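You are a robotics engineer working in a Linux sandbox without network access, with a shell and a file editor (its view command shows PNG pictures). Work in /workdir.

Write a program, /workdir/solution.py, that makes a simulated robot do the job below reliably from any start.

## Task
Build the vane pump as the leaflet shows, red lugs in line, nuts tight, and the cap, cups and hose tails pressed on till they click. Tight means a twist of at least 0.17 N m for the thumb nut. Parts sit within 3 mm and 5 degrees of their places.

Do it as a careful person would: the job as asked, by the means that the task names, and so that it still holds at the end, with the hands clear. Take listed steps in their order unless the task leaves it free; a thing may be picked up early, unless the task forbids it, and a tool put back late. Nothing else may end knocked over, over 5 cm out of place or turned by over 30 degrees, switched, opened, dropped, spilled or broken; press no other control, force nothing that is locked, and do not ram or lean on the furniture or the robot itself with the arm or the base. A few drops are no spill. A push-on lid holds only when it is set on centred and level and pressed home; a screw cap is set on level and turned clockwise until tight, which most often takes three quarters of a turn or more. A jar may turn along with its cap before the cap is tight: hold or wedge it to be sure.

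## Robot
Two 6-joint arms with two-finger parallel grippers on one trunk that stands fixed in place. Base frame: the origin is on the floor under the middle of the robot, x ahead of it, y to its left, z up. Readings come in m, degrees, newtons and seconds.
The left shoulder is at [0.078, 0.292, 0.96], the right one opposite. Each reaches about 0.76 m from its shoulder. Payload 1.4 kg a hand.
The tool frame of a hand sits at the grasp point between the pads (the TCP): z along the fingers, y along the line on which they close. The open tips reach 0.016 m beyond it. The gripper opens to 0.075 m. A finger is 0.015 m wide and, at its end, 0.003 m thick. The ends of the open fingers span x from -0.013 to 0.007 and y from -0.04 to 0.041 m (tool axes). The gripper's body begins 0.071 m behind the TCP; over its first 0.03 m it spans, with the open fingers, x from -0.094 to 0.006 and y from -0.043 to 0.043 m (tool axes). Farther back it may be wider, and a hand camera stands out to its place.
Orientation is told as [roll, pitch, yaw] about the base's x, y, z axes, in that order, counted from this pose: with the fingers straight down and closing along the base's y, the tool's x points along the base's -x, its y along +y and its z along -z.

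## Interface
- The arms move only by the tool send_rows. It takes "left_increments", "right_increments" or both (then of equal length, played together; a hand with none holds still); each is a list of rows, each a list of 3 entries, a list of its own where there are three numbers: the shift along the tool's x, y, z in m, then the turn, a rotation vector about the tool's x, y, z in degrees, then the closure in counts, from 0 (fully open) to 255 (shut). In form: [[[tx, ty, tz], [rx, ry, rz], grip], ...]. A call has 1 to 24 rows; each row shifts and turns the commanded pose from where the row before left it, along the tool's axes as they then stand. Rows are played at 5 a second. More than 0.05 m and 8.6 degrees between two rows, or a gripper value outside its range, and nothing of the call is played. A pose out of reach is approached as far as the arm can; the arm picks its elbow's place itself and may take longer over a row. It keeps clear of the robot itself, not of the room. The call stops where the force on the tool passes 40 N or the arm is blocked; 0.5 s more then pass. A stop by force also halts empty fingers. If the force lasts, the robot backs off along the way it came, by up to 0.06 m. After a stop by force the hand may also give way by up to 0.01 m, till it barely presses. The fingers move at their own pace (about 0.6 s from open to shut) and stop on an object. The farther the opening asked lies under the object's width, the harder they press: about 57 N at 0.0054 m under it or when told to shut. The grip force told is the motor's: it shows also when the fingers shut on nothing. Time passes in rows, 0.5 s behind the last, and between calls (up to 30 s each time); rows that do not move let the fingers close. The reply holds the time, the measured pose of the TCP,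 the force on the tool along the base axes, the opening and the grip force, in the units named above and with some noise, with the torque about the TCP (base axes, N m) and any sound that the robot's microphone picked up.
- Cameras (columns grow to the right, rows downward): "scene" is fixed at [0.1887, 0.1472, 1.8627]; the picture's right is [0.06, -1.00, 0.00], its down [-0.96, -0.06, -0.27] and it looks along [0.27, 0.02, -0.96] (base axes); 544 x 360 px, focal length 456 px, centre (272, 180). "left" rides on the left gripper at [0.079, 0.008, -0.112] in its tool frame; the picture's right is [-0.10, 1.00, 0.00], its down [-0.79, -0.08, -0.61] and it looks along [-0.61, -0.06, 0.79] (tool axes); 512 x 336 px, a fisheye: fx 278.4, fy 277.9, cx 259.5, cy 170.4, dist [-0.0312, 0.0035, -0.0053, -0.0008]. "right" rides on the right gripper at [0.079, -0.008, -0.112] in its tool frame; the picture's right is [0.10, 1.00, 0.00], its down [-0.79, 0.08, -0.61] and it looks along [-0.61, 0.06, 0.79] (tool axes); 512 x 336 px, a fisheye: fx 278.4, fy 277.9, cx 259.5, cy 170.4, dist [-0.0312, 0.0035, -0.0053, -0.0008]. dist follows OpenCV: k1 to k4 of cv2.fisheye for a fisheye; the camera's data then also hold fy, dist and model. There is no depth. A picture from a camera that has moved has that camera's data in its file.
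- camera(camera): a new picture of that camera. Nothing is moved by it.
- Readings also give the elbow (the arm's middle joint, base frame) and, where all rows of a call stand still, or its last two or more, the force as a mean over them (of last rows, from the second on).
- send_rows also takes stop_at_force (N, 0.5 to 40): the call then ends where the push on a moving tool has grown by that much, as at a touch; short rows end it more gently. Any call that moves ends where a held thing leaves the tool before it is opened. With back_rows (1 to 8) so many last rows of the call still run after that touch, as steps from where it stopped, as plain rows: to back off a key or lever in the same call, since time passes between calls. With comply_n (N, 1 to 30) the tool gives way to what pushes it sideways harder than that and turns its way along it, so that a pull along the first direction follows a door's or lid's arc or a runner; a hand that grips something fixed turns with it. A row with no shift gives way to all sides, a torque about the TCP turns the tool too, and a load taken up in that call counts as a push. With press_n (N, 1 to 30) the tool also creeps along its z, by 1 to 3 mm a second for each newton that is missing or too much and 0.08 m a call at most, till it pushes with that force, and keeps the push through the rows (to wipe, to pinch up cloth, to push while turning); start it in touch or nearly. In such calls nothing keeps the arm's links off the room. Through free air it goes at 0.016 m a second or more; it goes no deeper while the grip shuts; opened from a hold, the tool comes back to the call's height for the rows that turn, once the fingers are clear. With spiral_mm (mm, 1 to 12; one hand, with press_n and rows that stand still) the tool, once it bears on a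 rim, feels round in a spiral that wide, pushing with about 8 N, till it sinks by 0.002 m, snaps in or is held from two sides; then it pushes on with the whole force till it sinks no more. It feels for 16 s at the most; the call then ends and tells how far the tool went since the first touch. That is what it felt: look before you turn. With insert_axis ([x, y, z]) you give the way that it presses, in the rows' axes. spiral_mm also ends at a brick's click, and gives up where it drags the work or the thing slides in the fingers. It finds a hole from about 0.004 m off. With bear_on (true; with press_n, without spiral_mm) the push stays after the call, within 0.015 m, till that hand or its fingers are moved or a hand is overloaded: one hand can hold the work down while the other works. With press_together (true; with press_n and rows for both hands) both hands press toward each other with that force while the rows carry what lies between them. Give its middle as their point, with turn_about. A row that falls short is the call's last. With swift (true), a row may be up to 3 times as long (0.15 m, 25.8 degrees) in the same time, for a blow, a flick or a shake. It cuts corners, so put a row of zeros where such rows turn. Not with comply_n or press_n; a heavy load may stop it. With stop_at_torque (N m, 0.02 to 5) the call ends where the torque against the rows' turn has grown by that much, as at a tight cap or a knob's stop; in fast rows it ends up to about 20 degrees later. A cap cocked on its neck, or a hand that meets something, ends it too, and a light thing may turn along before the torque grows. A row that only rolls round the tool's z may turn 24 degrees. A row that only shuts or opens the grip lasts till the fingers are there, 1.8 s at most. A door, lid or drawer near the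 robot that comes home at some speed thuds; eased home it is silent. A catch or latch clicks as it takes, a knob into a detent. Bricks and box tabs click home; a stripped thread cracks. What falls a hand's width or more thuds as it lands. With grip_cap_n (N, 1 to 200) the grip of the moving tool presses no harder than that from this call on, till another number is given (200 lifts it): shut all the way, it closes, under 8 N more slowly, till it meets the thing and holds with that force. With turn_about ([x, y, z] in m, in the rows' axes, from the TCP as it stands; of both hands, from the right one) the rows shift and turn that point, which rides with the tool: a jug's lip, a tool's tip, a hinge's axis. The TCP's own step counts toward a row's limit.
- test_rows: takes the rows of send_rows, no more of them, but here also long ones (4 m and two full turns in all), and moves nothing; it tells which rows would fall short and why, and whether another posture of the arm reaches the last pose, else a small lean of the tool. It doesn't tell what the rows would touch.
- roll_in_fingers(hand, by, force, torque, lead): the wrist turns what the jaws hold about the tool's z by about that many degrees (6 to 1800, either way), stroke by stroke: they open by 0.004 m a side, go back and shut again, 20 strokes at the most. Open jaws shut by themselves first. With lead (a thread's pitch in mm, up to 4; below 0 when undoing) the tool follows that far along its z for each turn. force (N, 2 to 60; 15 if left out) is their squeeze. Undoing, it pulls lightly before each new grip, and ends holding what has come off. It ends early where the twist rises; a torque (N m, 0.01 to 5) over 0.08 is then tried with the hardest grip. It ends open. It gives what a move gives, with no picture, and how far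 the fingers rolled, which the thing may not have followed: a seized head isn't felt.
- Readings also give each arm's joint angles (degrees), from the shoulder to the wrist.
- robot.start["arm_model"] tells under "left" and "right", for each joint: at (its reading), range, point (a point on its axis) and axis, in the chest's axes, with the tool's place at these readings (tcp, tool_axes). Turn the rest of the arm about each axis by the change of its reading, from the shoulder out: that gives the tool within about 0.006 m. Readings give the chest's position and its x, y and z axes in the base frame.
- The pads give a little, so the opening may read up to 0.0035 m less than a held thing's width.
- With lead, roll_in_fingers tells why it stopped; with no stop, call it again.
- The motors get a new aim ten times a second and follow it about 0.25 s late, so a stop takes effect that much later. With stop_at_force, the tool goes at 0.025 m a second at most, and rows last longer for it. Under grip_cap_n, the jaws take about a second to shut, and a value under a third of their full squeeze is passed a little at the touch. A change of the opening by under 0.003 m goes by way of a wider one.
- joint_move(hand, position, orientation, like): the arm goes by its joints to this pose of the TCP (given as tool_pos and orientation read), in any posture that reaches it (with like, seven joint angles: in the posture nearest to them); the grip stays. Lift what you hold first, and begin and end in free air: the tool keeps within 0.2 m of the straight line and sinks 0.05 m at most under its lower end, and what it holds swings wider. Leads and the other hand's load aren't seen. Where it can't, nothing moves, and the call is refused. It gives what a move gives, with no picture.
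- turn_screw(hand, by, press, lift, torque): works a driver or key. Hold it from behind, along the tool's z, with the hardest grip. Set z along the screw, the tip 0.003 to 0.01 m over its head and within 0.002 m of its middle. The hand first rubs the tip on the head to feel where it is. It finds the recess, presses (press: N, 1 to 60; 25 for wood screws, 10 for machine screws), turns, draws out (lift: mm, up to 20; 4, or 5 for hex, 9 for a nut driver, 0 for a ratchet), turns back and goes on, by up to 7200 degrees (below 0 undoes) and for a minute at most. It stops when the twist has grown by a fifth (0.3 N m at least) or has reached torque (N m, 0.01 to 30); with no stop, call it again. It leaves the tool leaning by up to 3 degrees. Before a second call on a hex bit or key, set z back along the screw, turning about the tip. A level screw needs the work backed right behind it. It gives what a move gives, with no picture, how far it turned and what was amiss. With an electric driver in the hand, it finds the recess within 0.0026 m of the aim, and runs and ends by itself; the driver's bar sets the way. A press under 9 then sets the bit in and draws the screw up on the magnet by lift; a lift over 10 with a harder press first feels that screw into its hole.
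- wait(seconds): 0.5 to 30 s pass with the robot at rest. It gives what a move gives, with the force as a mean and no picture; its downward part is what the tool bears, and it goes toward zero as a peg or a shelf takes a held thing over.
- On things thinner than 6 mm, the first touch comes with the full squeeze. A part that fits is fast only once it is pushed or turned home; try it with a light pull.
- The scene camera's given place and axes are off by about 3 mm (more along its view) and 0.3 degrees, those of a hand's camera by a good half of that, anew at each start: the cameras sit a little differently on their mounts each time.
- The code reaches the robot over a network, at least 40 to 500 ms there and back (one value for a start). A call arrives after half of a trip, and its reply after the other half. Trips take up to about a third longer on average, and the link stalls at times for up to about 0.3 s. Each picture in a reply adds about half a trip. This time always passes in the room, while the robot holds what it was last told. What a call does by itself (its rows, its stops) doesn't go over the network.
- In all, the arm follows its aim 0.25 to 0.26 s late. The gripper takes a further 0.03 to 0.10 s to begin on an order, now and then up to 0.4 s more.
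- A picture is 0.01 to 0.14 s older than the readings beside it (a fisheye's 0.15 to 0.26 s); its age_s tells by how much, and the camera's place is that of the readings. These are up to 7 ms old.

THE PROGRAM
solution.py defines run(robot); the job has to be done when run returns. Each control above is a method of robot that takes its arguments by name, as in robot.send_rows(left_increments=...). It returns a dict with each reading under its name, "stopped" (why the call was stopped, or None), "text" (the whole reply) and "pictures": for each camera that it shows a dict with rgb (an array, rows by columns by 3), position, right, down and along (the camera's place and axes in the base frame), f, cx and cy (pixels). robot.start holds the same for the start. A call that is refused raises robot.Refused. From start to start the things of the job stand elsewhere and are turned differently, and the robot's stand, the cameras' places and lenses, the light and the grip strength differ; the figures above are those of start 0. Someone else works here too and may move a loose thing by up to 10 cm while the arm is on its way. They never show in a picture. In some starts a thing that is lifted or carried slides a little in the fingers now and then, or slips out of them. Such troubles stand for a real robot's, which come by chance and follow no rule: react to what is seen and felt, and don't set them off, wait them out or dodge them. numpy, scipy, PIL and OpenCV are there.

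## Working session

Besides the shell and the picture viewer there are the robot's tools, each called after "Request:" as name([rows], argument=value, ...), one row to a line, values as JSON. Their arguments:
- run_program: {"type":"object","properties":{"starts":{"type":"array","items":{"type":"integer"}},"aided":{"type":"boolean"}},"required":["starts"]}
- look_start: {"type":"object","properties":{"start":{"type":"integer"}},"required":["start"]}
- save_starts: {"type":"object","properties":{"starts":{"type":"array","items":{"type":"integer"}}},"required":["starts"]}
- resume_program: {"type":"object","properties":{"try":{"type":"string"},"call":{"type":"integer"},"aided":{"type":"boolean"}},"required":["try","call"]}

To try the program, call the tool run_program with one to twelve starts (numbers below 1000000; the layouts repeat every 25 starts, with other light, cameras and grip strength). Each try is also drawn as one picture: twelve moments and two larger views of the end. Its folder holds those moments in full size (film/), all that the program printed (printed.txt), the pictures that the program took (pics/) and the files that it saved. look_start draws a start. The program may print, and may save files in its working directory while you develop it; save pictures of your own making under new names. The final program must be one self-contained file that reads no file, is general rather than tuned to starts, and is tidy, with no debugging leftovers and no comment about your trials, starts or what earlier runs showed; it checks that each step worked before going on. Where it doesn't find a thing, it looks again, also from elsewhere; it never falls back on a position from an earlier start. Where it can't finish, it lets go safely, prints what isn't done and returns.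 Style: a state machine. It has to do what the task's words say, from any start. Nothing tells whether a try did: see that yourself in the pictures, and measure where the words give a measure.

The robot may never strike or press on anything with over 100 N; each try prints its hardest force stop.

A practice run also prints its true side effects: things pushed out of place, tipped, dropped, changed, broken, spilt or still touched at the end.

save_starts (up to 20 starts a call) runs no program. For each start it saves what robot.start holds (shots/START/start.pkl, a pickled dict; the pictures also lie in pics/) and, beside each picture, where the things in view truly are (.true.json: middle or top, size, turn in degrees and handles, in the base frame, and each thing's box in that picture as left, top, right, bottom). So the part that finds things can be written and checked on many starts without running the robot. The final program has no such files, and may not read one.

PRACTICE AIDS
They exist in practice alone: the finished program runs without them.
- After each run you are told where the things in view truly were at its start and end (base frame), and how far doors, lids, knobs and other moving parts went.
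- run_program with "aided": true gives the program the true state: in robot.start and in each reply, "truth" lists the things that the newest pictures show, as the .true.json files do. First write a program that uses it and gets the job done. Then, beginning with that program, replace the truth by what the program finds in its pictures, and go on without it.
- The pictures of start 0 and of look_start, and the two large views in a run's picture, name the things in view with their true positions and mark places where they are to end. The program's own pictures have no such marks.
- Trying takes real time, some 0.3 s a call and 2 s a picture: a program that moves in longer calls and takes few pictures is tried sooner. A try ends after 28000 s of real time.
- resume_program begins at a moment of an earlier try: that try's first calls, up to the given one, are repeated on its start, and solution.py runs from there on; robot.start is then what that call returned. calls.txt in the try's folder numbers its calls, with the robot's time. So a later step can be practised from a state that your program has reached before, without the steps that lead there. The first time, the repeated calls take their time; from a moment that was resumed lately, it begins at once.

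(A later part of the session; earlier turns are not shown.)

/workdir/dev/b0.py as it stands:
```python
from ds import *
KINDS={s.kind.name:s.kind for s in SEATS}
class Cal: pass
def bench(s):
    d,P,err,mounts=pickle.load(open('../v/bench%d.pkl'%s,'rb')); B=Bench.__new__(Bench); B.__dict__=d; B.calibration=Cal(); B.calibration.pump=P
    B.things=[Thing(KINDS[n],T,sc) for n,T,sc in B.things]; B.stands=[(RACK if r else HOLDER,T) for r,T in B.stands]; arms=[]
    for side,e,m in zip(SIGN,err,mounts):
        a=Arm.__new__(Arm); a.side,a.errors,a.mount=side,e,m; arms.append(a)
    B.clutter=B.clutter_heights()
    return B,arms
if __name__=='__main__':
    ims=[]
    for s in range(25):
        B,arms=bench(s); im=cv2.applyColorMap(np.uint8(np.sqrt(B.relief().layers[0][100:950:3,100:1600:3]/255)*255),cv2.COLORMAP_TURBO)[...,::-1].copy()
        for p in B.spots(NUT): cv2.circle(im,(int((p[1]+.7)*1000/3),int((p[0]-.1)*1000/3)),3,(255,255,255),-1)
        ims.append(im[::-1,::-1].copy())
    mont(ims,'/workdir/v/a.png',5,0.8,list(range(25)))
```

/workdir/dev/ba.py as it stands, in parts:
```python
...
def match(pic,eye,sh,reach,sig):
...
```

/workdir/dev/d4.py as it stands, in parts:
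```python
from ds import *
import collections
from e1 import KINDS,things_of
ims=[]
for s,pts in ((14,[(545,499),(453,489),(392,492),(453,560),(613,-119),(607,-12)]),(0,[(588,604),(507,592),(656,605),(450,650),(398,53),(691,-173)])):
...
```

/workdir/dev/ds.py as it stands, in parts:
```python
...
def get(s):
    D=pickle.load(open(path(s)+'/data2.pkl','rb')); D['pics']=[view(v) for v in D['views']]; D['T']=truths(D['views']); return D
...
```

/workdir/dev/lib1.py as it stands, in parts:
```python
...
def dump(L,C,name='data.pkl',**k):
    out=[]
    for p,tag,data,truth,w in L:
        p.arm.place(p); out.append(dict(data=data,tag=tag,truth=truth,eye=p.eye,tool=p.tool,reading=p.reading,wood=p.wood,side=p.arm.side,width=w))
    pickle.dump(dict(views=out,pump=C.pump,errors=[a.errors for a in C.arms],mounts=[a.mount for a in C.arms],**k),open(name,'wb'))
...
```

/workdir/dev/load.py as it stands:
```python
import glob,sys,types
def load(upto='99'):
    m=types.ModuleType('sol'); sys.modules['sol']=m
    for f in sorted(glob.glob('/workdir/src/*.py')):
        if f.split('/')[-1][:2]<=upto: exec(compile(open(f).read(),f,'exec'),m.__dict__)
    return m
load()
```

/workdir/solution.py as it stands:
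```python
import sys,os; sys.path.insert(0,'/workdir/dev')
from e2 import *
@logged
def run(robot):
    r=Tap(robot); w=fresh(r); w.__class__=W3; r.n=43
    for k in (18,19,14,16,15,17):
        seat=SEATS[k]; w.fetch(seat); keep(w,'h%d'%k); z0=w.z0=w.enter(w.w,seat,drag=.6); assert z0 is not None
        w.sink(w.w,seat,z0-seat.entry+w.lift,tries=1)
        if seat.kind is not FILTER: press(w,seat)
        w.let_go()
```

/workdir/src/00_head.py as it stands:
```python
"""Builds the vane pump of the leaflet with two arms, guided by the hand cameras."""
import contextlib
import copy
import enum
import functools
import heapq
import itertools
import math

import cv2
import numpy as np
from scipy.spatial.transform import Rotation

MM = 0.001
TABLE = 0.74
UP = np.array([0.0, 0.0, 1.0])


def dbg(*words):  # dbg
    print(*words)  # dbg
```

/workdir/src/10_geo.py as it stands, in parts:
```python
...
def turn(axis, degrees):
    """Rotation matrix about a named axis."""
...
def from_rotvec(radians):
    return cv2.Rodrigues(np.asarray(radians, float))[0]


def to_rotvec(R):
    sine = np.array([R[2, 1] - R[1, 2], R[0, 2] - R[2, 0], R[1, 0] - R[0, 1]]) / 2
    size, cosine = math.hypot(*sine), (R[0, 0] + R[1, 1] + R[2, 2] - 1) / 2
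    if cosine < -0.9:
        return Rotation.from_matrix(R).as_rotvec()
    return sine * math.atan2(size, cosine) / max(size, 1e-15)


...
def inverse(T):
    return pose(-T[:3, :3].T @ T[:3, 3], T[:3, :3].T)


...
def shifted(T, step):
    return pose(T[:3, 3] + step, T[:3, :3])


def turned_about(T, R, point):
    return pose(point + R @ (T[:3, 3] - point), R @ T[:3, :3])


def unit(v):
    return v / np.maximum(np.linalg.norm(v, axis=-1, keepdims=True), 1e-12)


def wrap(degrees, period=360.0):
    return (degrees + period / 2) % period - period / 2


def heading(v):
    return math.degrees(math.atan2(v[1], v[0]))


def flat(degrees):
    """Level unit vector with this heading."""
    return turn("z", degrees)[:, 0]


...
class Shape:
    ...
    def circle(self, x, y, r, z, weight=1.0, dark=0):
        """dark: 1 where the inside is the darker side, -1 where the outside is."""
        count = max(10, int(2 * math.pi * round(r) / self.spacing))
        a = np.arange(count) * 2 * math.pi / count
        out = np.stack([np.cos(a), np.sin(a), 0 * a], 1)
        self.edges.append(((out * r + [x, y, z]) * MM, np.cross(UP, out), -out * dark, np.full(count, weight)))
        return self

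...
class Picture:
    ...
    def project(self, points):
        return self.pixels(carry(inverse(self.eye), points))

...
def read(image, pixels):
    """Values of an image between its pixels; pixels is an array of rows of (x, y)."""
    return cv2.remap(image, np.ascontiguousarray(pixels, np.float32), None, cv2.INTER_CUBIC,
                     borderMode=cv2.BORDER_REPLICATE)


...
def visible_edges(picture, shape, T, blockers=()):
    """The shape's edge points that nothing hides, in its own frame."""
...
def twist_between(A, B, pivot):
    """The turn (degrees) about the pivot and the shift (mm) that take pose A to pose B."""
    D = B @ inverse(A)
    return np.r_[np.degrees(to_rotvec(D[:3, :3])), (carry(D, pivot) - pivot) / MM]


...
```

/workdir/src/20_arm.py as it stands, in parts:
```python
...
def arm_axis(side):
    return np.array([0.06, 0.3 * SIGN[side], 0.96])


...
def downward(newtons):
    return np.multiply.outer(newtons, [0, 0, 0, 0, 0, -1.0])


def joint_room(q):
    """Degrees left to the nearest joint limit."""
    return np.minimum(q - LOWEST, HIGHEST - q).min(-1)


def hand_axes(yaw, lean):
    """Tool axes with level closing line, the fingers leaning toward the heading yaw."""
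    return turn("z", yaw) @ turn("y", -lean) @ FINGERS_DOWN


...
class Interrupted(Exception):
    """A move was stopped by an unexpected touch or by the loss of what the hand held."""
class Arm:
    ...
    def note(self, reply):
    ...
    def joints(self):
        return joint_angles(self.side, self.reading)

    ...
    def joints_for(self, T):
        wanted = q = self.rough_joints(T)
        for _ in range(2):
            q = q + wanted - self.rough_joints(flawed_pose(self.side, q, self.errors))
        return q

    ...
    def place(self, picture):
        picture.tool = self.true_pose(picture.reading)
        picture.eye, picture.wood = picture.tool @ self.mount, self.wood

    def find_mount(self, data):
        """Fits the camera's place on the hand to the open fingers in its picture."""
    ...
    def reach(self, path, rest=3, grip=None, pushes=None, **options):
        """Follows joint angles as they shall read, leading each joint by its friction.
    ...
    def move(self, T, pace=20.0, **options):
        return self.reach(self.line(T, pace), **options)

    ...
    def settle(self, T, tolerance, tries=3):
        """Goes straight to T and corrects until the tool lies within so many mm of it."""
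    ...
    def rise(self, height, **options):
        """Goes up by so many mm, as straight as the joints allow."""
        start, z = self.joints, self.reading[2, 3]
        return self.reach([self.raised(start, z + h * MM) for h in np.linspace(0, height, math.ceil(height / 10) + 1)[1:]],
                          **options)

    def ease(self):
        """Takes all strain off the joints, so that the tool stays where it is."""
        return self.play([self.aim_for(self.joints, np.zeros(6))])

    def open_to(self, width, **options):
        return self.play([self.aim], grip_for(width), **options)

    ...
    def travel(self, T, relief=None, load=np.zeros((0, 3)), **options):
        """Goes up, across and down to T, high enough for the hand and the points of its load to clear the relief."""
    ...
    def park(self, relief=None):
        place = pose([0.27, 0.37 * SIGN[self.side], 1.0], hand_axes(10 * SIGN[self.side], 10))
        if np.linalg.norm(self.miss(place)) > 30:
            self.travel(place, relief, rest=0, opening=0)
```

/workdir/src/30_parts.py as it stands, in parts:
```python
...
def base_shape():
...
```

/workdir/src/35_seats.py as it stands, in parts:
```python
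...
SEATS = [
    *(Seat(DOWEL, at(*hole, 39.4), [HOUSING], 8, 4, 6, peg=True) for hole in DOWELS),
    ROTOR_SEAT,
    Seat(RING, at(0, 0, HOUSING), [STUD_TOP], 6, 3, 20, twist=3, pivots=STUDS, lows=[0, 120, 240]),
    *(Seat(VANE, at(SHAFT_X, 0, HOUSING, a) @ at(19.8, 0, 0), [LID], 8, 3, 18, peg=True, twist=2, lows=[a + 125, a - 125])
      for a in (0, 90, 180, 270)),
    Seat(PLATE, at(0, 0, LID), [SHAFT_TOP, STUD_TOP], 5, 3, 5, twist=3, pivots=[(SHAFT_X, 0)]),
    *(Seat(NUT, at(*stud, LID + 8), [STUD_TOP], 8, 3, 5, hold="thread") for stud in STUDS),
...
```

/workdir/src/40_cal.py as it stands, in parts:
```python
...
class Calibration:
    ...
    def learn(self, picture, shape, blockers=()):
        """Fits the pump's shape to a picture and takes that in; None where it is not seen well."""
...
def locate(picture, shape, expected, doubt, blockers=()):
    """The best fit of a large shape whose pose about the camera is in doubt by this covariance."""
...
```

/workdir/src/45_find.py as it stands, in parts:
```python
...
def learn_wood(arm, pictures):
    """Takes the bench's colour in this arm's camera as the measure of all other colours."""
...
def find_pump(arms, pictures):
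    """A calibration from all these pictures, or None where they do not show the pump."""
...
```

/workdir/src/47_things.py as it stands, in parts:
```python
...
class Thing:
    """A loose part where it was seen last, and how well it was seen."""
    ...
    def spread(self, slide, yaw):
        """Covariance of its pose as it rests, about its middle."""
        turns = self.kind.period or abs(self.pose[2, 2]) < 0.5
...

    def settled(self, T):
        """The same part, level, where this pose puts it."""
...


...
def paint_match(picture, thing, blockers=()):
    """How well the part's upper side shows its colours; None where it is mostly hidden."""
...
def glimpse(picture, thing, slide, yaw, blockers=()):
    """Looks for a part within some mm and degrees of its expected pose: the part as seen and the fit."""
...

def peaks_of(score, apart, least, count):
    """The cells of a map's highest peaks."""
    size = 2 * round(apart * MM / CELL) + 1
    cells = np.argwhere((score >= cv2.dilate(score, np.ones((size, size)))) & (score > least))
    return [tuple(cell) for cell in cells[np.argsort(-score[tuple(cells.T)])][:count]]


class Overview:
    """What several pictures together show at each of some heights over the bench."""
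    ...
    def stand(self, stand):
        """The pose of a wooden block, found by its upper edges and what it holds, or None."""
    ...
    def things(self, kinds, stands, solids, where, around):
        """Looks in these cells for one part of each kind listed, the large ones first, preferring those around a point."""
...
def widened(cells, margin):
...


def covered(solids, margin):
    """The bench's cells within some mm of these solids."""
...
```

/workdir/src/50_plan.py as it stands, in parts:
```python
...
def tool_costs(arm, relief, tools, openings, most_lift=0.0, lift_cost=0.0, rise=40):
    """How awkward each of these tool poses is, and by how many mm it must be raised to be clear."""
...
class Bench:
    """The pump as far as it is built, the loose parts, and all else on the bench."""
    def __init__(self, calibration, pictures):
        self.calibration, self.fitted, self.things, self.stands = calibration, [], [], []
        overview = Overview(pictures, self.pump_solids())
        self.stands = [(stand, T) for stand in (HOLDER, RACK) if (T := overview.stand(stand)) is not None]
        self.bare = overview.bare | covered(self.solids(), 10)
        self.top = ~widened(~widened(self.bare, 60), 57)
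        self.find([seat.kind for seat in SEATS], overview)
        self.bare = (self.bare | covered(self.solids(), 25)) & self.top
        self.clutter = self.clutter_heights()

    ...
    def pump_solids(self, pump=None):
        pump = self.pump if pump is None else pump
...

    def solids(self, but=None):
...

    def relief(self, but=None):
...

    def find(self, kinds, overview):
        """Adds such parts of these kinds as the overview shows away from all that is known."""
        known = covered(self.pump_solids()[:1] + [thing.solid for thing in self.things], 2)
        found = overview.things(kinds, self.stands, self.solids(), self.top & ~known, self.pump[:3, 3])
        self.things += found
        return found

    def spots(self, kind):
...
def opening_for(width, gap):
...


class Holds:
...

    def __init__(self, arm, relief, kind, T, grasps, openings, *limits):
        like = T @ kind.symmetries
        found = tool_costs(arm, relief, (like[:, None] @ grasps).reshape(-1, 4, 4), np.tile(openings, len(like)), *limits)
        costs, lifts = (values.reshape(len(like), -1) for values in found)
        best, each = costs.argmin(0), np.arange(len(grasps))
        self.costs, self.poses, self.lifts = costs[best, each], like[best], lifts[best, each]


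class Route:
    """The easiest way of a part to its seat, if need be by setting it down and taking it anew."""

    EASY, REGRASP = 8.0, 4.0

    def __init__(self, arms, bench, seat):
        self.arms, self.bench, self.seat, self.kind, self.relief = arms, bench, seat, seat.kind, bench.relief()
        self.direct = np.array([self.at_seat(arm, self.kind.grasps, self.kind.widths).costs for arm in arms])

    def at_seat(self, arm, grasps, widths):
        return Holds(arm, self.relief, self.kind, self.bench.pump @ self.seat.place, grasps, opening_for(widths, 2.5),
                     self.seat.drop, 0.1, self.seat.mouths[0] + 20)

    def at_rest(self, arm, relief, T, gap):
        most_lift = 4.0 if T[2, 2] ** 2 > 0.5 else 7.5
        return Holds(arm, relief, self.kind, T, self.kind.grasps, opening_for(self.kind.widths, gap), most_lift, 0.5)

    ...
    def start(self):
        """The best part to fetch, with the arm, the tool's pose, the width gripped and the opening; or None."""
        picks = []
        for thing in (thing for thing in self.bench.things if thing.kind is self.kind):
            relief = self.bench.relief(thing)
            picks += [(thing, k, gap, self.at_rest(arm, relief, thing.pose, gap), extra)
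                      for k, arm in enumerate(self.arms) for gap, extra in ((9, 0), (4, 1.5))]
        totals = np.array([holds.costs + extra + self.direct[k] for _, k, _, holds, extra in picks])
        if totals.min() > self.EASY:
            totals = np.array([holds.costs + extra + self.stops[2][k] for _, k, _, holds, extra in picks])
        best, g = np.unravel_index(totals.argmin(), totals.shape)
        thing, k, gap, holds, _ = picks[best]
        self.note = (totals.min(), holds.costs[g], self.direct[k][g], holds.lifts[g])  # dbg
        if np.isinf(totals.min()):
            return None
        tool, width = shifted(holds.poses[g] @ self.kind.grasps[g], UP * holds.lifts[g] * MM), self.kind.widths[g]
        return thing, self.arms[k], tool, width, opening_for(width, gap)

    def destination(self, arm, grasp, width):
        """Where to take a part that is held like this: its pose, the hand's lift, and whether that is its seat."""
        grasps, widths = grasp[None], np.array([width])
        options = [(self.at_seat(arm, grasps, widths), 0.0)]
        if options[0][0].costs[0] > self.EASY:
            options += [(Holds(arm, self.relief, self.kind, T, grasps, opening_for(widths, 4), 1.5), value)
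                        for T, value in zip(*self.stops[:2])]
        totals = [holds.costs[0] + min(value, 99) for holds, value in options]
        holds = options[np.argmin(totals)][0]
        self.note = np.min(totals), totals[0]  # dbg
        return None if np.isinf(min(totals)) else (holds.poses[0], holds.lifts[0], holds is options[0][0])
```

```bash
cd /workdir && sed -n 68,76p runs/034_start21/log.txt | cut -c1-170; sed -i 's/\[SHAFT_TOP, STUD_TOP\], 5, 3, 5/[SHAFT_TOP], 5, 3, 5/' src/35_seats.py
cat > src/60_hand.py <<'E'


# ---------------------------------------------------------------- a part in the fingers

class Load:
    """A part between an arm's fingers; place is its pose in the tool's frame."""

    def __init__(self, arm, kind, planned, grasp, width):
        """planned is the tool's pose for this grasp; the pads have corrected all of its miss that they can."""
        self.arm, self.kind, self.width = arm, kind, width
        miss = inverse(arm.pose) @ planned
        self.place = pose(miss[:3, 3] * [1, 0, 1], from_rotvec(to_rotvec(miss[:3, :3]) * [0, 1, 0])) @ inverse(grasp)

    @property
    def pose(self):
        return self.arm.pose @ self.place

    @property
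    def firm(self):
        return abs(self.arm.width - self.width) < 2.8 and self.arm.squeeze > 5

    def tool_for(self, T):
        return T @ inverse(self.place)

    def bear(self):
        self.arm.weight, self.arm.load_point = self.kind.weight, carry(self.place, self.kind.middle)

    def let_go(self, gap):
        self.arm.weight = 0.0
        self.arm.ease()
        self.arm.open_to(opening_for(self.width, gap))

    def measure(self, picture, looseness):
        """Sees how the part lies in the fingers, also if it has slid; tells how well it was seen."""
        expected, pivot, axes = picture.tool @ self.place, carry(picture.tool, PAD), picture.tool[:3, :3]
        doubt = spread(looseness * np.array([0.7, 3, 2 if self.kind.period else 0.7]), looseness * np.array([1.2, 0.4, 1.2]), axes)
        fits = [Fit(picture, self.kind.shape, shifted(expected, -UP * slide * MM), doubt, pivot, reach=6)
                for slide in (0, 3, 6, 9)]
        dbg("   held", [f"{f.support:.2f}/{f.seen:.0f}" for f in fits], np.kron(np.eye(2), axes.T) @ twist_between(expected, fits[0].pose, pivot))
        fit = max(fits, key=lambda each: each.support + 0.1 * (each is fits[0]))
        self.place = inverse(picture.tool) @ fit.pose
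        return fit.support


# ---------------------------------------------------------------- working a part into its seat

class Insertion:
    """Guides a held part into its seat by feel.

    Its poses are told from the seat: mm toward its low side, across and up, then degrees of tilt, yaw and roll."""

    TOUCH, DRAG = 3.0, 0.7

    def __init__(self, load, seat, goal, pivot, low):
        self.load, self.arm, self.seat, self.goal, self.pivot = load, load.arm, seat, goal, pivot
        self.axes, self.seated = np.stack([low, np.cross(UP, low), UP], 1), load.tool_for(goal)
        self.sense, self.early = 1 if seat.peg else -1, 0.0

    @classmethod
    def easiest(cls, load, seat, pump, goal, relief, rank=0):
        """The way in that leaves the hand most room; the low side had best face the arm."""
        arm, ways = load.arm, []
        facing = 180 - SIGN[arm.side] * arm.joints_for(load.tool_for(goal))[0]
        lows = [heading(pump[:, 0]) + low for low in seat.lows] if seat.lows else facing + np.arange(0, 360, 45)
        for low, pivot in zip(lows, itertools.cycle(seat.pivots)):
            way = cls(load, seat, goal, carry(pump, [*np.multiply(pivot, MM), seat.place[2, 3]]), flat(low))
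            tools = np.array([way.tool(x, 0, seat.mouths[0], seat.tilt) for x in (-4, 4)])
            cost = tool_costs(arm, relief, tools, round(arm.width), rise=12)[0].max()
            ways.append((min(cost, 99) + abs(wrap(low - facing)) / 120, way))
        ways.sort(key=lambda entry: entry[0])
        dbg("   way", [f"{c:.1f}@{wrap(heading(w.axes[:, 0]) - facing):.0f}" for c, w in ways[:3]], arm.joints.round())
        return ways[rank % 2 * (ways[1][0] < ways[0][0] + 4)][1]

    def tool(self, x, y, z, tilt=0.0, yaw=0.0, roll=0.0):
        R = from_rotvec(self.axes @ np.radians([roll, tilt, 0])) @ turn("z", yaw)
        return shifted(turned_about(self.seated, R, self.pivot), self.axes @ [x, y, z] * MM)

    @property
    def now(self):
        twist = twist_between(self.seated, self.arm.pose, self.pivot)
        return np.r_[twist[3:] @ self.axes, (twist[:3] @ self.axes)[[1, 2, 0]]]

    @property
    def height(self):
        """Of the part over its seat, in mm, going by where it was felt to meet the mouth."""
        return self.now[2] - self.early

    def follow(self, poses, down=0.0, ahead=0.0, across=0.0, point=None):
        """Goes through these poses, pushing the part with so many newtons in all of them or in each."""
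        forces = np.stack(np.broadcast_arrays(ahead, across, np.negative(down), np.zeros(len(poses)))[:3], 1) @ self.axes.T
        lever = (self.pivot if point is None else point) - self.seated[:3, 3]
        self.arm.reach([self.arm.joints_for(self.tool(*each)) for each in poses], 0, pushes=np.c_[np.cross(lever, forces), forces])
        if self.arm.stopped or not self.load.firm:
            raise Interrupted(self.arm.stopped)

    def enter(self, mouth, aside):
        """Lands the tilted part short of the mouth, drags it till its low edge catches, and stands it up."""
        tilt, (dx, y), drag = self.seat.tilt, aside, self.sense * self.DRAG * self.TOUCH
        dip, level, start = 4 * math.sin(math.radians(tilt)), mouth + self.early, self.now
        near, far = self.sense * (dx - self.seat.short), self.sense * (dx + min(self.seat.short, 3))
        rows = [(*start[:2], z) for z in np.arange(start[2] + 7, level + 12, 7)]
        rows += [(near, y, level + z, tilt * share) for z, share in ((13, 0.5), (11, 1), (8, 1), (5, 1), (3, 1), (1.5, 1), (dip, 1))]
        self.follow(rows, [0] * (len(rows) - 1) + [0.8 * self.TOUCH])
        landed = self.now
        self.early = max(landed[2] - dip - mouth, -1.5)
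        level = mouth + self.early
        self.follow([(x, y, level + dip, tilt) for x in np.linspace(near, far, 6)[1:]], self.TOUCH, drag * np.array([0.5, 0.8, 1, 1, 1]))
        caught = self.now
        if math.hypot(caught[0] - far, caught[1] - y) < 8:
            far, y = (far + caught[0]) / 2, (y + caught[1]) / 2
            self.follow([(far * share, y, level, tilt * share) for share in (0.66, 0.33, 0)] + [(0, y, level - 1), (0, y, level - 2)],
                        self.TOUCH, drag * np.array([0.8, 0.6, 0.4, 0, 0]))
        dbg("   try", aside, landed[:3] - [0, 0, mouth], caught[:3] - [0, 0, mouth], self.now - [0, 0, mouth, 0, 0, 0])
        return math.hypot(*self.now[:2]) < 7 and self.height < mouth - 2.5

    def sink(self, height, slack, tries=4):
        """Lowers the part to this height, rocking and turning it ever more where it sticks."""
        stuck, yaw, phases = 0, 0.0, np.arange(1, 9) * math.pi / 4
        while self.height > height + (slack if stuck else 1.5):
            if stuck == tries:
                return False
            x, y, z = self.now[:3]
            rock, twist = 1 + 0.7 * stuck, self.seat.twist * (min(1 + 0.5 * stuck, 2) if stuck else 0.3)
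            depths = np.maximum(z - np.arange(1, 9) * (0.5 if stuck else 1.5), height + self.early - 1)
            rows = [(x, y, depth, rock * math.cos(a) * (a < 6), yaw + twist * math.sin(a), rock * math.sin(a))
                    for depth, a in zip(depths, phases)]
            side = 1.5 * max(stuck - 1, 0) * (phases < 6)
            self.follow(rows, 4 + 1.5 * stuck, side * np.cos(2 * phases), side * np.sin(2 * phases), self.goal[:3, 3])
            dbg("   sink", self.now, "h %.1f" % self.height, self.arm.force)
            stuck, yaw = (stuck + 1, yaw) if self.now[2] > z - 1.5 else (0, self.now[4])
        return True

    def press(self):
        """Presses ever harder, rocking a little, till the part clicks home."""
        for newtons in (8, 12, 16, 20, 24):
            if self.arm.clicked:
                break
            x, y, z = self.now[:3]
            self.follow([(x, y, z, *rock) for rock in ((0, 0, 0), (1, 0, 0), (0, 0, 1), (-1, 0, 0), (0, 0, -1), (0, 0, 0))], newtons)
            dbg("   press", newtons, self.now, "h %.1f" % self.height, self.arm.force, self.arm.clicked)
        return self.arm.clicked

    def unload(self):
        x, y, z = self.now[:3]
        self.follow([(x, y, z + 1)] * 2, [3, 1])

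    def holds(self):
        """Whether the part stays down under a light pull."""
        x, y, z, _, yaw, _ = self.now
        self.follow([(x, y, z + 2, 0, yaw)] * 3, [-2, -5, -5])
        dbg("   pull", self.now[:3] - [x, y, z], self.arm.force)
        return self.now[2] < z + 5.5

    def withdraw(self):
        x, y, z, _, yaw, _ = self.now
        self.follow([(x, y, height, 0, yaw) for height in np.arange(z, self.seat.mouths[0] + self.early + 20, 4)] or [self.now])


class Spanner:
    """Runs a nut down its stud and tightens it, in strokes of the whole hand about the stud."""

    SEATED, TIGHT = 0.14, 0.28

    def __init__(self, arm, relief, foot):
        """foot is where the nut's foot lies once it is tight."""
        self.arm, self.foot, self.turned = arm, foot, 0.0
        yaws, options = np.arange(-150, 151, 5), []
        for lean in range(0, 56, 5):
            self.lean = lean
            costs = tool_costs(arm, relief, np.array([self.tool(yaw, 2) for yaw in yaws]), 30, rise=8)[0]
            options += [(costs[first:first + count].max() / 6 + 30 / count, lean, yaws[first], yaws[first + count - 1])
                        for count in range(7, 30, 2) for first in range(len(yaws) - count)]
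        self.cost, self.lean, self.last, self.first = min(options)
        self.shifts = np.zeros((2, 3))

    @property
    def height(self):
        return max(6.0 - self.turned / 360, 0.0)

    def tool(self, yaw, height):
        return pose(self.foot + UP * (19 + height) * MM, hand_axes(yaw, self.lean)) @ pose(-PAD)

    def arc(self, start, end):
        """Joint angles for a swing from one yaw to another."""
        yaws = np.linspace(start, end, math.ceil(abs(end - start) / 8) + 1)
        shares = (yaws - self.last) / (self.first - self.last)
        return [self.arm.joints_for(shifted(self.tool(yaw, self.height), [1 - share, share] @ self.shifts))
                for yaw, share in zip(yaws, shares)]

    @property
    def yaw(self):
        return heading(np.cross(self.arm.pose[:3, 1], UP))

    def stroke(self, start, end, squeeze):
        """Grips the nut at one yaw and turns it to another; tells the torque that it met."""
        arm = self.arm
        arm.reach(self.arc(self.yaw, start), 1)
        opened = arm.pose
        arm.open_to(0, grip_cap_n=squeeze)
        if abs(arm.width - 21.3) > 2.5:
            raise Interrupted("the nut is not between the fingers")
        drawn = arm.miss(self.tool(start, self.height))
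        arm.reach(self.arc(start, end)[1:], 1, pushes=downward(1.0))
        lever = arm.pose[:3, 3] - self.foot
        torque, astray = (arm.torque + np.cross(lever, arm.force))[2], arm.miss(self.tool(end, self.height))
        dbg("   stroke %.0f..%.0f" % (start, end), (opened - self.tool(start, self.height))[:3, 3] / MM, drawn, astray, "lag %.1f tq %.2f (%.2f)" % (self.yaw - end, torque, arm.torque[2]), arm.force, "w %.1f %.0f" % (arm.width, arm.squeeze), "turned %.0f" % self.turned)
        self.turned += start - end
        arm.ease()
        arm.open_to(30)
        return torque

    def tighten(self):
        """Whether the nut ends tight."""
        middle = (self.first + self.last) / 2
        while self.turned < 3200:
            if self.stroke(self.first, self.last, 32) > self.SEATED and self.turned > 1200:
                for _ in range(3):
                    if self.stroke(middle + 15, middle - 15, 45) > self.TIGHT:
                        return True
        return False
E
cat > src/70_job.py <<'E'


# ---------------------------------------------------------------- the job

SURVEY = {"left": [(0.27, 0.12, 0, -6), (0.40, 0.12, -10, 0), (0.52, 0.16, -15, 12), (0.52, 0.40, 5, 12),
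                   (0.40, 0.42, 0, 0), (0.27, 0.40, 0, -6)],
          "right": [(0.27, -0.10, 0, -6), (0.40, -0.10, 0, 0), (0.51, -0.13, 15, 12), (0.52, -0.33, 0, 12),
                    (0.40, -0.33, 0, 0), (0.27, -0.33, 0, -6)]}


def viewpoint(arm, point, aside, lean):
    """A pose from which the arm's camera shows a point, about so many degrees aside and leaning; or None."""
    facing, options = heading(point - arm_axis(arm.side)), []
    for share, slant, distance in itertools.product((1, 0.75, 0.5), (0, 10, 20, 30), (0.24, 0.27, 0.3, 0.34)):
        R = hand_axes(facing + aside * share, slant)
        T = pose(point - R @ carry(arm.mount, unit(np.array([0, -0.22, 1])) * distance), R)
        if joint_room(arm.joints_for(T)) > 2 and T[2, 3] > TABLE + 0.145 and T[0, 3] > 0.24 and (T @ arm.mount)[0, 3] > 0.2:
            options.append((abs(aside) * (1 - share) / 30 + abs(slant - lean) / 10 + distance * 20, T))
    return min(options, key=lambda option: option[0], default=(0, None))[1]


State = enum.Enum("State", "SURVEY CHOOSE SEARCH APPROACH GRASP CARRY SET_DOWN INSERT SCREW PRESS RELEASE CHECK PUSH "
                           "RECOVER FINISH")


class Job:
    """The state machine: each state is a method that does its step, checks it and names the next state."""

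    def __init__(self, robot):
        self.robot, self.arms = robot, [Arm(robot, side) for side in SIGN]
        self.arm, self.bench, self.load = self.arms[0], None, None
        self.tries = collections.Counter()

    def run(self):
        state = State.SURVEY
        while state:
            dbg("#", state.name, "t", max(arm.reply["time"] for arm in self.arms), "call", self.robot.n, dbg_cpu())
            try:
                state = getattr(self, state.name.lower())()
            except (Interrupted, self.robot.Refused) as trouble:
                print(f"{state.name} was interrupted: {trouble}")
                state = State.RECOVER if self.may("recover", 6) else State.FINISH if state != State.FINISH else None

    @property
    def seat(self):
        return SEATS[len(self.bench.fitted)]

    def may(self, what, times):
        """Counts another try at something for the present part; whether that many are allowed."""
        self.tries[what] += 1
        return self.tries[what] <= times

    def use(self, arm):
        if arm is not self.arm:
            self.arm.park(self.bench and self.bench.relief())
            self.arm = arm
        return arm

    def sweep(self):
        """Pictures of the whole bench."""
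        pictures = []
        for arm in sorted(self.arms, key=lambda arm: arm is not self.arm):
            for x, y, yaw, lean in SURVEY[arm.side]:
                self.use(arm).travel(pose([x, y, 0.925], hand_axes(yaw, lean)), rest=2, grip=255)
                pictures.append(arm.picture())
        return pictures

    def sight_pump(self, picture, blockers=()):
        """The pump's pose as this picture shows it, or as known where it shows too little."""
        calibration = self.bench.calibration
        fit = locate(picture, self.bench.pump_shape, calibration.pump, calibration.doubt(picture) * 4, blockers)
        dbg("   pump %.2f/%d" % (fit.support, fit.seen), twist_between(calibration.pump, fit.pose, picture.tool[:3, 3]))
        return fit.pose if fit.support > 0.45 and fit.seen > 40 else calibration.pump

    # ------------------------------------------------------------ finding

    def survey(self):
        for arm in self.arms if self.may("mount", 1) else ():
            arm.find_mount(self.robot.start["pictures"][arm.side])
            arm.park()
        pictures = self.sweep()
        for arm in self.arms:
            learn_wood(arm, pictures)
        calibration = find_pump(self.arms, pictures)
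        if calibration is None:
            return State.SURVEY if self.may("survey", 2) else State.FINISH
        for arm, (aside, lean) in itertools.product(self.arms[::-1], ((-65, 0), (0, 25), (65, 0))):
            if (view := viewpoint(arm, calibration.pump[:3, 3] + UP * 0.03, aside, lean)) is not None:
                self.use(arm).travel(view, rest=2)
                pictures.append(arm.picture())
                calibration.learn(pictures[-1], BASE)
        for picture in pictures:
            picture.arm.place(picture)
        self.bench = Bench(calibration, pictures)
        dbg("pump", calibration.values[-3:], len(self.bench.things), "things")
        return State.CHOOSE

    def search(self):
        if not self.may("search", 4):
            return State.FINISH
        self.bench.renew(self.sweep())
        return State.CHOOSE

    def choose(self):
        if len(self.bench.fitted) == len(SEATS):
            return State.FINISH
        self.route = Route(self.arms, self.bench, self.seat)
        self.pick = self.route.start()
        if self.pick is None:
            return State.SEARCH
        dbg("##", len(self.bench.fitted), self.seat.kind.name, self.pick.arm.side, np.array(self.route.note), self.pick.arm.joints_for(self.pick.tool).round(), "at", self.pick.thing.middle * 1e3, "rest", self.pick.thing.rest)
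        return State.APPROACH if self.may("fetch", 12) else State.FINISH

    # ------------------------------------------------------------ fetching

    def approach(self):
        pick, thing, arm = self.pick, self.pick.thing, self.use(self.pick.arm)
        arm.travel(shifted(pick.tool, UP * 0.04), self.bench.relief(), opening=pick.opening)
        picture, blockers = arm.picture(), near(self.bench.solids(thing), thing.middle)
        seen, fit = glimpse(picture, thing, 4, 5, blockers)
        dbg("   hover %.2f %.2f/%d" % (seen.score, fit.support, fit.seen), twist_between(thing.pose, seen.pose, thing.middle)[2:], "miss", arm.miss(shifted(pick.tool, UP * 0.04)))
        dbg_shot(picture, [seen.solid], "hover")
        if seen.score < 0.25:
            return State.SEARCH
        change = twist_between(thing.pose, seen.pose, thing.middle)
        pick.follow(seen.pose)
        self.doubt = fit.doubt
        return State.CHOOSE if np.linalg.norm(change[3:]) > 7 or abs(change[2]) > 8 else State.GRASP

    def grasp(self):
        pick, thing, arm = self.pick, self.pick.thing, self.arm
        arm.settle(shifted(pick.tool, UP * 0.03), 3.0)
        arm.settle(pick.tool, 2.2, 2)
        picture = arm.picture()
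        fit = Fit(picture, thing.kind.shape, thing.pose, self.doubt + spread([0.1] * 3, [0.5] * 3), thing.middle,
                  blockers=near(self.bench.solids(thing), thing.middle))
        dbg("   at %.2f/%d" % (fit.support, fit.seen), twist_between(thing.pose, fit.pose, thing.middle)[2:])
        dbg_shot(picture, [(thing.kind.shape, fit.pose)], "at")
        pick.follow(thing.settled(fit.pose).pose)
        if np.linalg.norm(arm.miss(pick.tool)) > 2.8:
            arm.settle(pick.tool, 2.2, 2)
        arm.ease()
        arm.open_to(0, grip_cap_n=thing.kind.squeeze)
        load = Load(arm, thing.kind, pick.tool, inverse(thing.pose) @ pick.tool, pick.width)
        dbg("   closed %.1f %.1f" % (arm.width, arm.squeeze), arm.miss(pick.tool))
        if not load.firm:
            arm.open_to(pick.opening)
            arm.rise(40)
            return State.SEARCH if self.tries["fetch"] > 1 else State.CHOOSE
        self.load = load
        self.bench.things.remove(thing)
        self.route.relief = self.bench.relief()
        load.bear()
        arm.rise(35)
        picture = arm.picture()
        load.measure(picture, 1.0)
        dbg_shot(picture, [(load.kind.shape, load.pose)], "held")
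        return State.CARRY if load.firm else State.RECOVER

    def carry(self):
        load, arm = self.load, self.arm
        self.goal = self.route.destination(arm, inverse(load.place), load.width, self.tries["insert"] % 4 < 3)
        if self.goal is None:
            return State.FINISH
        dbg("   goal lift %.1f" % self.goal.lift, self.goal.is_seat, np.array(self.route.note))
        height = self.seat.mouths[0] + 18 if self.goal.is_seat else 25
        arm.travel(load.tool_for(shifted(self.goal.pose, UP * height * MM)), self.route.relief, carry(load.place, load.kind.points))
        if not load.firm:
            return State.RECOVER
        return State.INSERT if self.goal.is_seat else State.SET_DOWN

    def set_down(self):
        load, arm = self.load, self.arm
        load.measure(arm.picture(), 0.6)
        tool = load.tool_for(self.goal.pose)
        arm.move(shifted(tool, UP * 5 * MM), 6)
        arm.reach([arm.joints_for(shifted(tool, UP * z * MM)) for z in (3, 1.5, 0, 0)], 1, pushes=downward([0, 0, 1, 2.0]))
        thing = Thing(load.kind, self.goal.pose)
        thing = thing.settled(shifted(load.pose, UP * (self.goal.pose - load.pose)[2, 3]))
        dbg("   down", arm.miss(tool))
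        load.let_go(4)
        self.load, self.tries["insert"] = None, 0
        self.bench.things.append(thing)
        arm.rise(40, rest=0)
        return State.CHOOSE

    # ------------------------------------------------------------ fitting

    def insert(self):
        load, arm, seat = self.load, self.arm, self.seat
        picture, before = arm.picture(), load.place
        load.measure(picture, 0.6)
        pump = self.sight_pump(picture, [(load.kind.shape, load.pose)])
        dbg_shot(picture, [(load.kind.shape, load.pose), (self.bench.pump_shape, pump)], "over")
        if math.dist(before[:3, 3], load.place[:3, 3]) > 3 * MM and self.may("replan", 2):
            return State.CARRY
        goal = pump @ inverse(self.bench.pump) @ self.goal.pose
        way = self.way = Insertion.easiest(load, seat, pump, goal, self.route.relief, self.tries["insert"])
        self.tries["insert"] += 1
        arm.clicked = False
        if self.work_in(way):
            return {"thread": State.SCREW, "click": State.PRESS, None: State.RELEASE}[seat.hold]
        way.withdraw()
        return State.CARRY if self.may("entry", 7) else State.RECOVER

    def work_in(self, way):
        """Whether the held part could be brought as far down as the fingers can follow."""
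        seat, lift = self.seat, self.goal.lift
        for mouth, below in zip(seat.mouths, [mouth + 6 for mouth in seat.mouths[1:]] + [lift]):
            for aside in ((0, 0), (-2, 0), (0, 2.5), (0, -2.5)):
                inside = way.enter(mouth, aside)
                if seat.hold == "thread":
                    inside = math.hypot(*way.now[:2]) < 7 and self.start_thread(way)
                elif not inside and len(seat.pivots) > 1:
                    inside = way.sink(mouth - 8, 0, 2)
                if inside:
                    break
            else:
                return False
            if seat.hold != "thread" and not way.sink(below, min(6.0 if lift > 5 or seat.hold else 3.0, (mouth - below) / 2)):
                return False
        return True

    def start_thread(self, way):
        x, y, z = way.now[:3]
        way.follow([(x, y, z, 0, -yaw) for yaw in range(6, 61, 6)], 3)
        dbg("   started", way.now - [0, 0, self.seat.mouths[0], 0, 0, 0])
        return way.holds()

    def screw(self):
        arm, way = self.arm, self.way
        if self.load:
            self.load.let_go(4)
            self.load = None
        spanner = Spanner(arm, self.route.relief, way.goal[:3, 3])
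        dbg("   spanner %.1f lean %d %d..%d" % (spanner.cost, spanner.lean, spanner.first, spanner.last))
        arm.move(spanner.tool(np.clip(spanner.yaw, spanner.last, spanner.first), spanner.height), 15, rest=0)
        self.fast = spanner.tighten()
        arm.rise(45)
        return State.CHECK

    def press(self):
        self.fast = self.way.press()
        self.way.unload()
        return State.RELEASE

    def release(self):
        dbg("   release h %.1f" % self.way.height)
        self.load.let_go(2.5)
        self.load = None
        self.arm.rise(45)
        return State.CHECK

    def check(self):
        seat, picture = self.seat, self.arm.picture()
        pump = self.sight_pump(picture, [(seat.kind.shape, self.bench.pump @ seat.place)])
        blockers = [(self.bench.pump_shape, shifted(pump, -3 * MM * UP))]
        height, score = height_seen(picture, seat, pump, blockers)
        dbg_shot(picture, [(seat.kind.shape, shifted(pump @ seat.place, UP * height * MM))], "check")
        dbg("   check h %.1f score %.2f" % (height, score), "fast", seat.hold and self.fast, dbg_truth(self))
        self.bench.fit(seat)
        self.tries.clear()
        return State.CHOOSE

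    # ------------------------------------------------------------ troubles and the end

    def recover(self):
        arm = self.arm
        arm.rise(25)
        if self.load and self.load.firm:
            return State.CARRY
        self.load, arm.weight = None, 0.0
        arm.rise(40)
        return State.SEARCH if self.bench else State.SURVEY

    def finish(self):
        if self.load:
            self.load.let_go(4)
        for arm in self.arms:
            arm.park(self.bench and self.bench.relief())
        left = SEATS[len(self.bench.fitted) if self.bench else 0:]
        print("Not done: " + ", ".join(seat.kind.name for seat in left) if left else "The pump is built.")


def run(robot):
    Job(robot).run()
E
cat > src/90_dbg.py <<'E'


import sys, time, pickle, traceback
np.set_printoptions(linewidth=250, suppress=True, precision=1)
cv2.setNumThreads(1)
SHOTS = []
def dbg_cpu(): return "cpu %.0f" % time.process_time()
def dbg_shot(p, items, tag):
    im = cv2.resize(p.rgb, None, fx=2, fy=2, interpolation=cv2.INTER_CUBIC)
    for sh, T in items:
        for u in p.project(carry(T, visible_edges(p, sh, T)[0])): cv2.circle(im, (int((u[0]+.5)*32), int((u[1]+.5)*32)), 9, (0, 255, 0), -1, cv2.LINE_AA, 4)
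    cv2.putText(im, '%d %s' % (len(SHOTS), tag), (280, 30), 0, 0.8, (255, 255, 0), 2); cv2.imwrite('s%03d.jpg' % len(SHOTS), im[..., ::-1])
    d = {k: v for k, v in p.__dict__.items() if k not in ('arm', 'tones', 'rgb', 'free')}; d['free'] = np.packbits(p.free); d['png'] = cv2.imencode('.png', p.rgb)[1]
    pickle.dump(dict(pic=d, tag=tag, poses=[T for _, T in items], side=p.arm.side, width=p.arm.width, truth=JOB[0].robot.truth, fitted=len(JOB[0].bench.fitted) if JOB[0].bench else -1, pump=JOB[0].bench and JOB[0].bench.pump), open('s%03d.pkl' % len(SHOTS), 'wb'))
    print('     shot', len(SHOTS), tag); SHOTS.append(tag)
def dbg_truth(job):
    kind = job.seat.kind; P = job.bench.pump @ job.seat.place; c = carry(P, kind.middle); L = [t for t in job.robot.truth if t['name'] == kind.name]
    if not L: return ''
    t = min(L, key=lambda t: math.dist(t['centre'], c))
    return 'TRUTH %s foot %.0f tilt %s yaw %s' % ((np.array(t['centre']) - c) / MM, (t['foot_top_z'][0] - TABLE) / MM, t['tilt'], t['yaw'])
class Tap:
    def __init__(s, robot): s.r = robot; s.start = robot.start; s.Refused = robot.Refused; s.truth = []; s.n = 0; s.f = open('trace.txt', 'w', buffering=1)
    def __getattr__(s, n):
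        def f(**k):
            x = getattr(s.r, n)(**k); s.n += 1
            s.f.write('%d %s %s\n%s\n' % (s.n, n, {a: (len(b) if 'incr' in a else b) for a, b in k.items()}, '' if n == 'camera' else x['text']))
            for l in x['text'].splitlines():
                if l.startswith('heard'): print('   >>', l)
            if x.get('truth'): s.truth = x['truth']
            return x
        return f
JOB = []
def run(robot):
    out = sys.stdout; sys.stdout = open('log.txt', 'w', buffering=1); t = time.time()
    try:
        JOB.append(Job(Tap(robot))); JOB[0].run()
    except Exception:
        traceback.print_exc(file=sys.stdout); print(traceback.format_exc().splitlines()[-1], file=out)
    print('real %.0f' % (time.time() - t)); sys.stdout = out; print('fitted', JOB[0].bench and len(JOB[0].bench.fitted))
E
cat > dev/build.py <<'E'
import glob,sys,re
final=len(sys.argv)>1; out=''
for f in sorted(glob.glob('/workdir/src/*.py')):
    if final and 'dbg' in f: continue
    out+=open(f).read()
if final:
    out=''.join(l for l in out.splitlines(True) if not re.match(r'\s*dbg\w*\(',l) and '# dbg' not in l)
    out=re.sub(r'\n{4,}','\n\n\n',out); assert 'dbg' not in out
compile(out,'solution.py','exec'); open('/workdir/solution.py','w').write(out); print(len(out.splitlines()),'lines')
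E
python - <<'E'
def sub(f,a,b,n=1):
    s=open(f).read(); assert a in s,(f,a); open(f,'w').write(s.replace(a,b,n))
sub('src/00_head.py','import contextlib\n','import collections\nimport contextlib\n')
sub('src/00_head.py','import heapq\n','')
f='src/50_plan.py'
sub(f,'''        overview = Overview(pictures, self.pump_solids())
        self.stands = [(stand, T) for stand in (HOLDER, RACK) if (T := overview.stand(stand)) is not None]
        self.bare = overview.bare | covered(self.solids(), 10)
        self.top = ~widened(~widened(self.bare, 60), 57)
        self.find([seat.kind for seat in SEATS], overview)
''','''        self.pump_shape, overview = base_shape(), Overview(pictures, self.pump_solids())
        self.find_stands(overview)
        self.bare = overview.bare | covered(self.solids(), 10)
        self.top = ~widened(~widened(self.bare, 60), 57)
        self.find_things(overview, self.top)
''')
sub(f,'''    def find(self, kinds, overview):
        """Adds such parts of these kinds as the overview shows away from all that is known."""
        known = covered(self.pump_solids()[:1] + [thing.solid for thing in self.things], 2)
        found = overview.things(kinds, self.stands, self.solids(), self.top & ~known, self.pump[:3, 3])
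        self.things += found
        return found
''','''    def fit(self, seat):
        self.fitted.append(seat)
        self.pump_shape.add(seat.kind.shape, seat.place)

    def find_stands(self, overview):
        self.stands = [(stand, T) for stand in (HOLDER, RACK) if (T := overview.stand(stand)) is not None]

    def find_things(self, overview, where):
        kinds, self.things = [seat.kind for seat in SEATS[len(self.fitted):]], []
        self.things = overview.things(kinds, self.stands, self.solids(), where & ~covered([(BASE, self.pump)], 2), self.pump[:3, 3])

    def renew(self, pictures):
        """Finds all loose things anew, away from what else has lain on the bench from the start."""
        overview = Overview(pictures, self.pump_solids())
        self.find_stands(overview)
        self.find_things(overview, self.top & (self.clutter == 0))
''')
sub(f,'''    def __init__(self, arm, relief, kind, T, grasps, openings, *limits):
        like = T @ kind.symmetries
        found = tool_costs(arm, relief, (like[:, None] @ grasps).reshape(-1, 4, 4), np.tile(openings, len(like)), *limits)
        costs, lifts = (values.reshape(len(like), -1) for values in found)
''','''    def __init__(self, arm, relief, kind, T, grasps, openings, *limits, turning=False):
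        like = T @ kind.symmetries
        found = tool_costs(arm, relief, (like[:, None] @ grasps).reshape(-1, 4, 4), np.tile(openings, len(like)), *limits)
        costs, lifts = (values.reshape(len(like), -1) for values in found)
        if turning:
            costs = np.max([np.roll(costs, steps, 0) for steps in range(5)], 0)
''')
sub(f,'''class Route:
''','''class Pick:
    """How to take a part: the arm, the tool's pose, the width gripped and the opening before."""

    def __init__(self, thing, arm, tool, width, opening):
        self.thing, self.arm, self.tool, self.width, self.opening = thing, arm, tool, width, opening

    def follow(self, T):
        """The part has been seen at this pose."""
        self.tool, self.thing.pose = T @ inverse(self.thing.pose) @ self.tool, T


Goal = collections.namedtuple("Goal", "pose lift is_seat")


class Route:
''')
sub(f,'''self.seat.drop, 0.1, self.seat.mouths[0] + 20)''','''self.seat.drop, 0.1, self.seat.mouths[0] + 20, turning=self.seat.hold == "thread")''')
sub(f,'opening_for(self.kind.widths, gap), most_lift, 0.5)','opening_for(self.kind.widths, gap), most_lift, 0.5, 30)')
sub(f,'''"""The best part to fetch, with the arm, the tool's pose, the width gripped and the opening; or None."""''','''"""The best pick, or None."""''')
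sub(f,'''        totals = np.array([holds.costs + extra + self.direct[k] for _, k, _, holds, extra in picks])
''','''        if not picks:
            return None
        totals = np.array([holds.costs + extra + self.direct[k] for _, k, _, holds, extra in picks])
''')
sub(f,'return thing, self.arms[k], tool, width, opening_for(width, gap)','return Pick(thing, self.arms[k], tool, width, opening_for(width, gap))')
sub(f,'''    def destination(self, arm, grasp, width):
        """Where to take a part that is held like this: its pose, the hand's lift, and whether that is its seat."""
        grasps, widths = grasp[None], np.array([width])
        options = [(self.at_seat(arm, grasps, widths), 0.0)]
        if options[0][0].costs[0] > self.EASY:
''','''    def destination(self, arm, grasp, width, to_seat=True):
        """The goal for a part that is held like this, or None."""
        grasps, widths = grasp[None], np.array([width])
        options = [(self.at_seat(arm, grasps, widths), 0.0 if to_seat else 99.0)]
        if options[0][0].costs[0] > self.EASY or not to_seat:
''')
sub(f,'totals = [holds.costs[0] + min(value, 99) for holds, value in options]','totals = [holds.costs[0] + min(value, 80 if k else 99) for k, (holds, value) in enumerate(options)]')
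sub(f,'else (holds.poses[0], holds.lifts[0], holds is options[0][0])','else Goal(holds.poses[0], holds.lifts[0], holds is options[0][0])')
sub('src/47_things.py','''def peaks_of(''','''def height_seen(picture, seat, pump, blockers):
    """How many mm over its seat a part shows, and how clearly."""
    found, goal = [], pump @ seat.place
    for height in np.arange(0, seat.mouths[0] + 3, 2.5):
        thing = Thing(seat.kind, shifted(goal, UP * height * MM))
        fit = Fit(picture, seat.kind.shape, thing.pose, spread([0.7, 0.7, 1], [0.4, 0.4, 1]), thing.middle, None, blockers, 3)
        paint = paint_match(picture, Thing(seat.kind, fit.pose), blockers)
        found.append((fit.support * (0.5 if paint is None else paint ** 0.5), (fit.pose - goal)[2, 3] / MM))
    dbg("   heights", " ".join("%.1f:%.2f" % each[::-1] for each in found))
    return max(found)[::-1]


def peaks_of(''')
E
sed -i 's/def load(upto=.99.)/def load(upto="89")/' dev/load.py
cat > dev/b2.py <<'E'
from b0 import *
import sys
def short(k): return k.name.split()[-1 if 'tail' not in k.name else 0][:3]
for s in eval(sys.argv[1]):
    B,arms=bench(s); out=[]; t0=time.time()
    for seat in SEATS:
        for n in range(4):
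            R=Route(arms,B,seat); st=R.start()
            if st is None:
                t=[t for t in B.things if t.kind is seat.kind][0]; out.append('%s:NONE(%d,%d;seat %.1f)'%(short(seat.kind),*(t.middle[:2]*1e3),R.direct.min())); B.things.remove(t); break
            t,a,tool,w=st.thing,st.arm,st.tool,st.width; note=R.note; B.things.remove(t); R.relief=B.relief(); lean=math.degrees(math.atan2(-tool[2,0],-tool[2,2]))
            d=R.destination(a,inverse(t.pose)@tool,w)
            if d is None: out.append('%s:NODEST'%short(seat.kind)); break
            if note[0]>6.5 or not d[2] or n: out.append('%s%s%d[%.1f+%.1f]%s'%(short(seat.kind),a.side[0].upper(),lean,note[1],R.note[1],'' if d[2] else '>'))
            if d[2] and seat.hold=='thread':
                S=Spanner(a,R.relief,d.pose[:3,3]); out.append('(%d:%d)'%(S.lean,S.first-S.last))
            if d[2]: break
            B.things.append(Thing(t.kind,d[0]))
        B.fitted.append(seat)
    print(s,'%.0fs'%(time.time()-t0),' '.join(out),flush=True)
E
cd dev; (python b2.py 'range(0,25,2)' > ../v/p0.txt 2>&1 &  python b2.py 'range(1,25,2)' > ../v/p1.txt 2>&1; wait); sort -n ../v/p0.txt ../v/p1.txt
```

```text
   try 0 [ 1.2   0.3  -5.67  5.29] [-1.58 -0.28 -8.86  4.32] [ 1.01 -0.34 -9.59 -0.17 -0.11  0.2 ] 
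   sink [  0.46  -1.1  -24.55   0.02   0.03   0.13] [-4.8  3.5  0.4]
   done True [  0.25  -1.86 -23.94   0.18   0.14   0.29] over seat 0.3
   TRUTH [-3.71  0.14  0.95] foot 82 tilt 0 yaw -90.0
saved w8 at 235
## thumb nut 0.2 left [68. 66. 51. 44. 87. -6.] lift 0.2 call 235 t 382.8
   look hover 0.81 104 [ 0.    0.75  0.59 -3.94] sd [0.28 0.91 1.11]
   at [ 0.06 -0.47  1.38]
   look at 0.77 114 [-0.    1.8   0.42  0.73] sd [0.22 0.73 0.61]
0 7s rinL10[0.3+inf]> rinL20[0.2+2.0] plaL50[4.2+3.0] (40:110) (55:100) nutR10[0.7+inf]> nutR-30[2.9+3.0] (40:90)
1 7s pla:NONE(792,324;seat 0.7) (40:110) (55:120) (30:100) cupL57[5.6+3.8]
2 7s (30:140) (15:140) (30:110) filR20[0.0+inf]> filL20[0.0+0.6] cupL57[4.1+2.7]
3 6s (20:140) (15:140) (15:140)
4 9s vanL10[0.3+inf]> vanR29[0.3+4.0] vanL52[2.5+10.0] vanL10[0.4+inf]> vanR29[0.3+5.5] plaL40[0.8+inf]> plaR29[1.1+1.1] (45:100) (30:110) (25:140) bluR0[2.0+inf]> bluR-32[3.7+2.2]
5 6s vanL20[0.6+6.4] (20:140) (15:140) (15:140)
6 6s vanL10[0.4+inf]> vanR40[0.7+5.7] (55:100) (25:140) (30:110)
7 7s rinL40[1.0+inf]> rinL45[1.5+5.2] (40:110) (20:140) (25:140)
8 6s (30:140) (20:140) (15:140)
9 6s (15:140) (30:130) (15:140)
10 6s (15:140) (15:140) (25:140)
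11 6s (15:140) (15:140) (25:140)
12 6s (25:140) (15:140) (30:120) beaR50[5.1+3.2]
13 6s (15:140) (15:140) (25:140)
14 6s (40:120) (15:140) (15:140) cupR45[1.8+4.8]
15 6s (20:140) (15:140) (15:140)
16 8s pinL52[6.9+4.6] vanR29[4.3+4.3] vanL47[2.4+9.3] vanL10[0.4+inf]> vanR29[0.3+6.8] (50:110) (30:110) (30:140) fil:NONE(774,-422;seat 0.7)
17 7s (40:120) (30:120) (15:140)
18 6s (15:140) (15:140) (15:140)
19 6s (25:140) (55:120) (30:110)
20 6s vanL10[0.4+inf]> vanR20[0.0+3.9] (35:120) (25:140) (15:140)
21 6s (45:120) (30:120) (15:140)
22 4s pinR29[0.6+inf]> pinL20[0.0+0.7] (35:110) (55:90) (40:90)
23 6s (40:110) (30:110) nut:NONE(392,-107;seat 0.2)
24 5s (15:140) (30:100) (20:140) cupR10[0.0+inf]> cupL10[0.0+1.0]
```

```bash
cd /workdir
python dev/build.py && python -c "
import solution" && ls runs | wc -l; df -h /workdir | tail -1
```

```text
2168 lines
66
/dev/vda        252G  3.0G   79G   4% /
```

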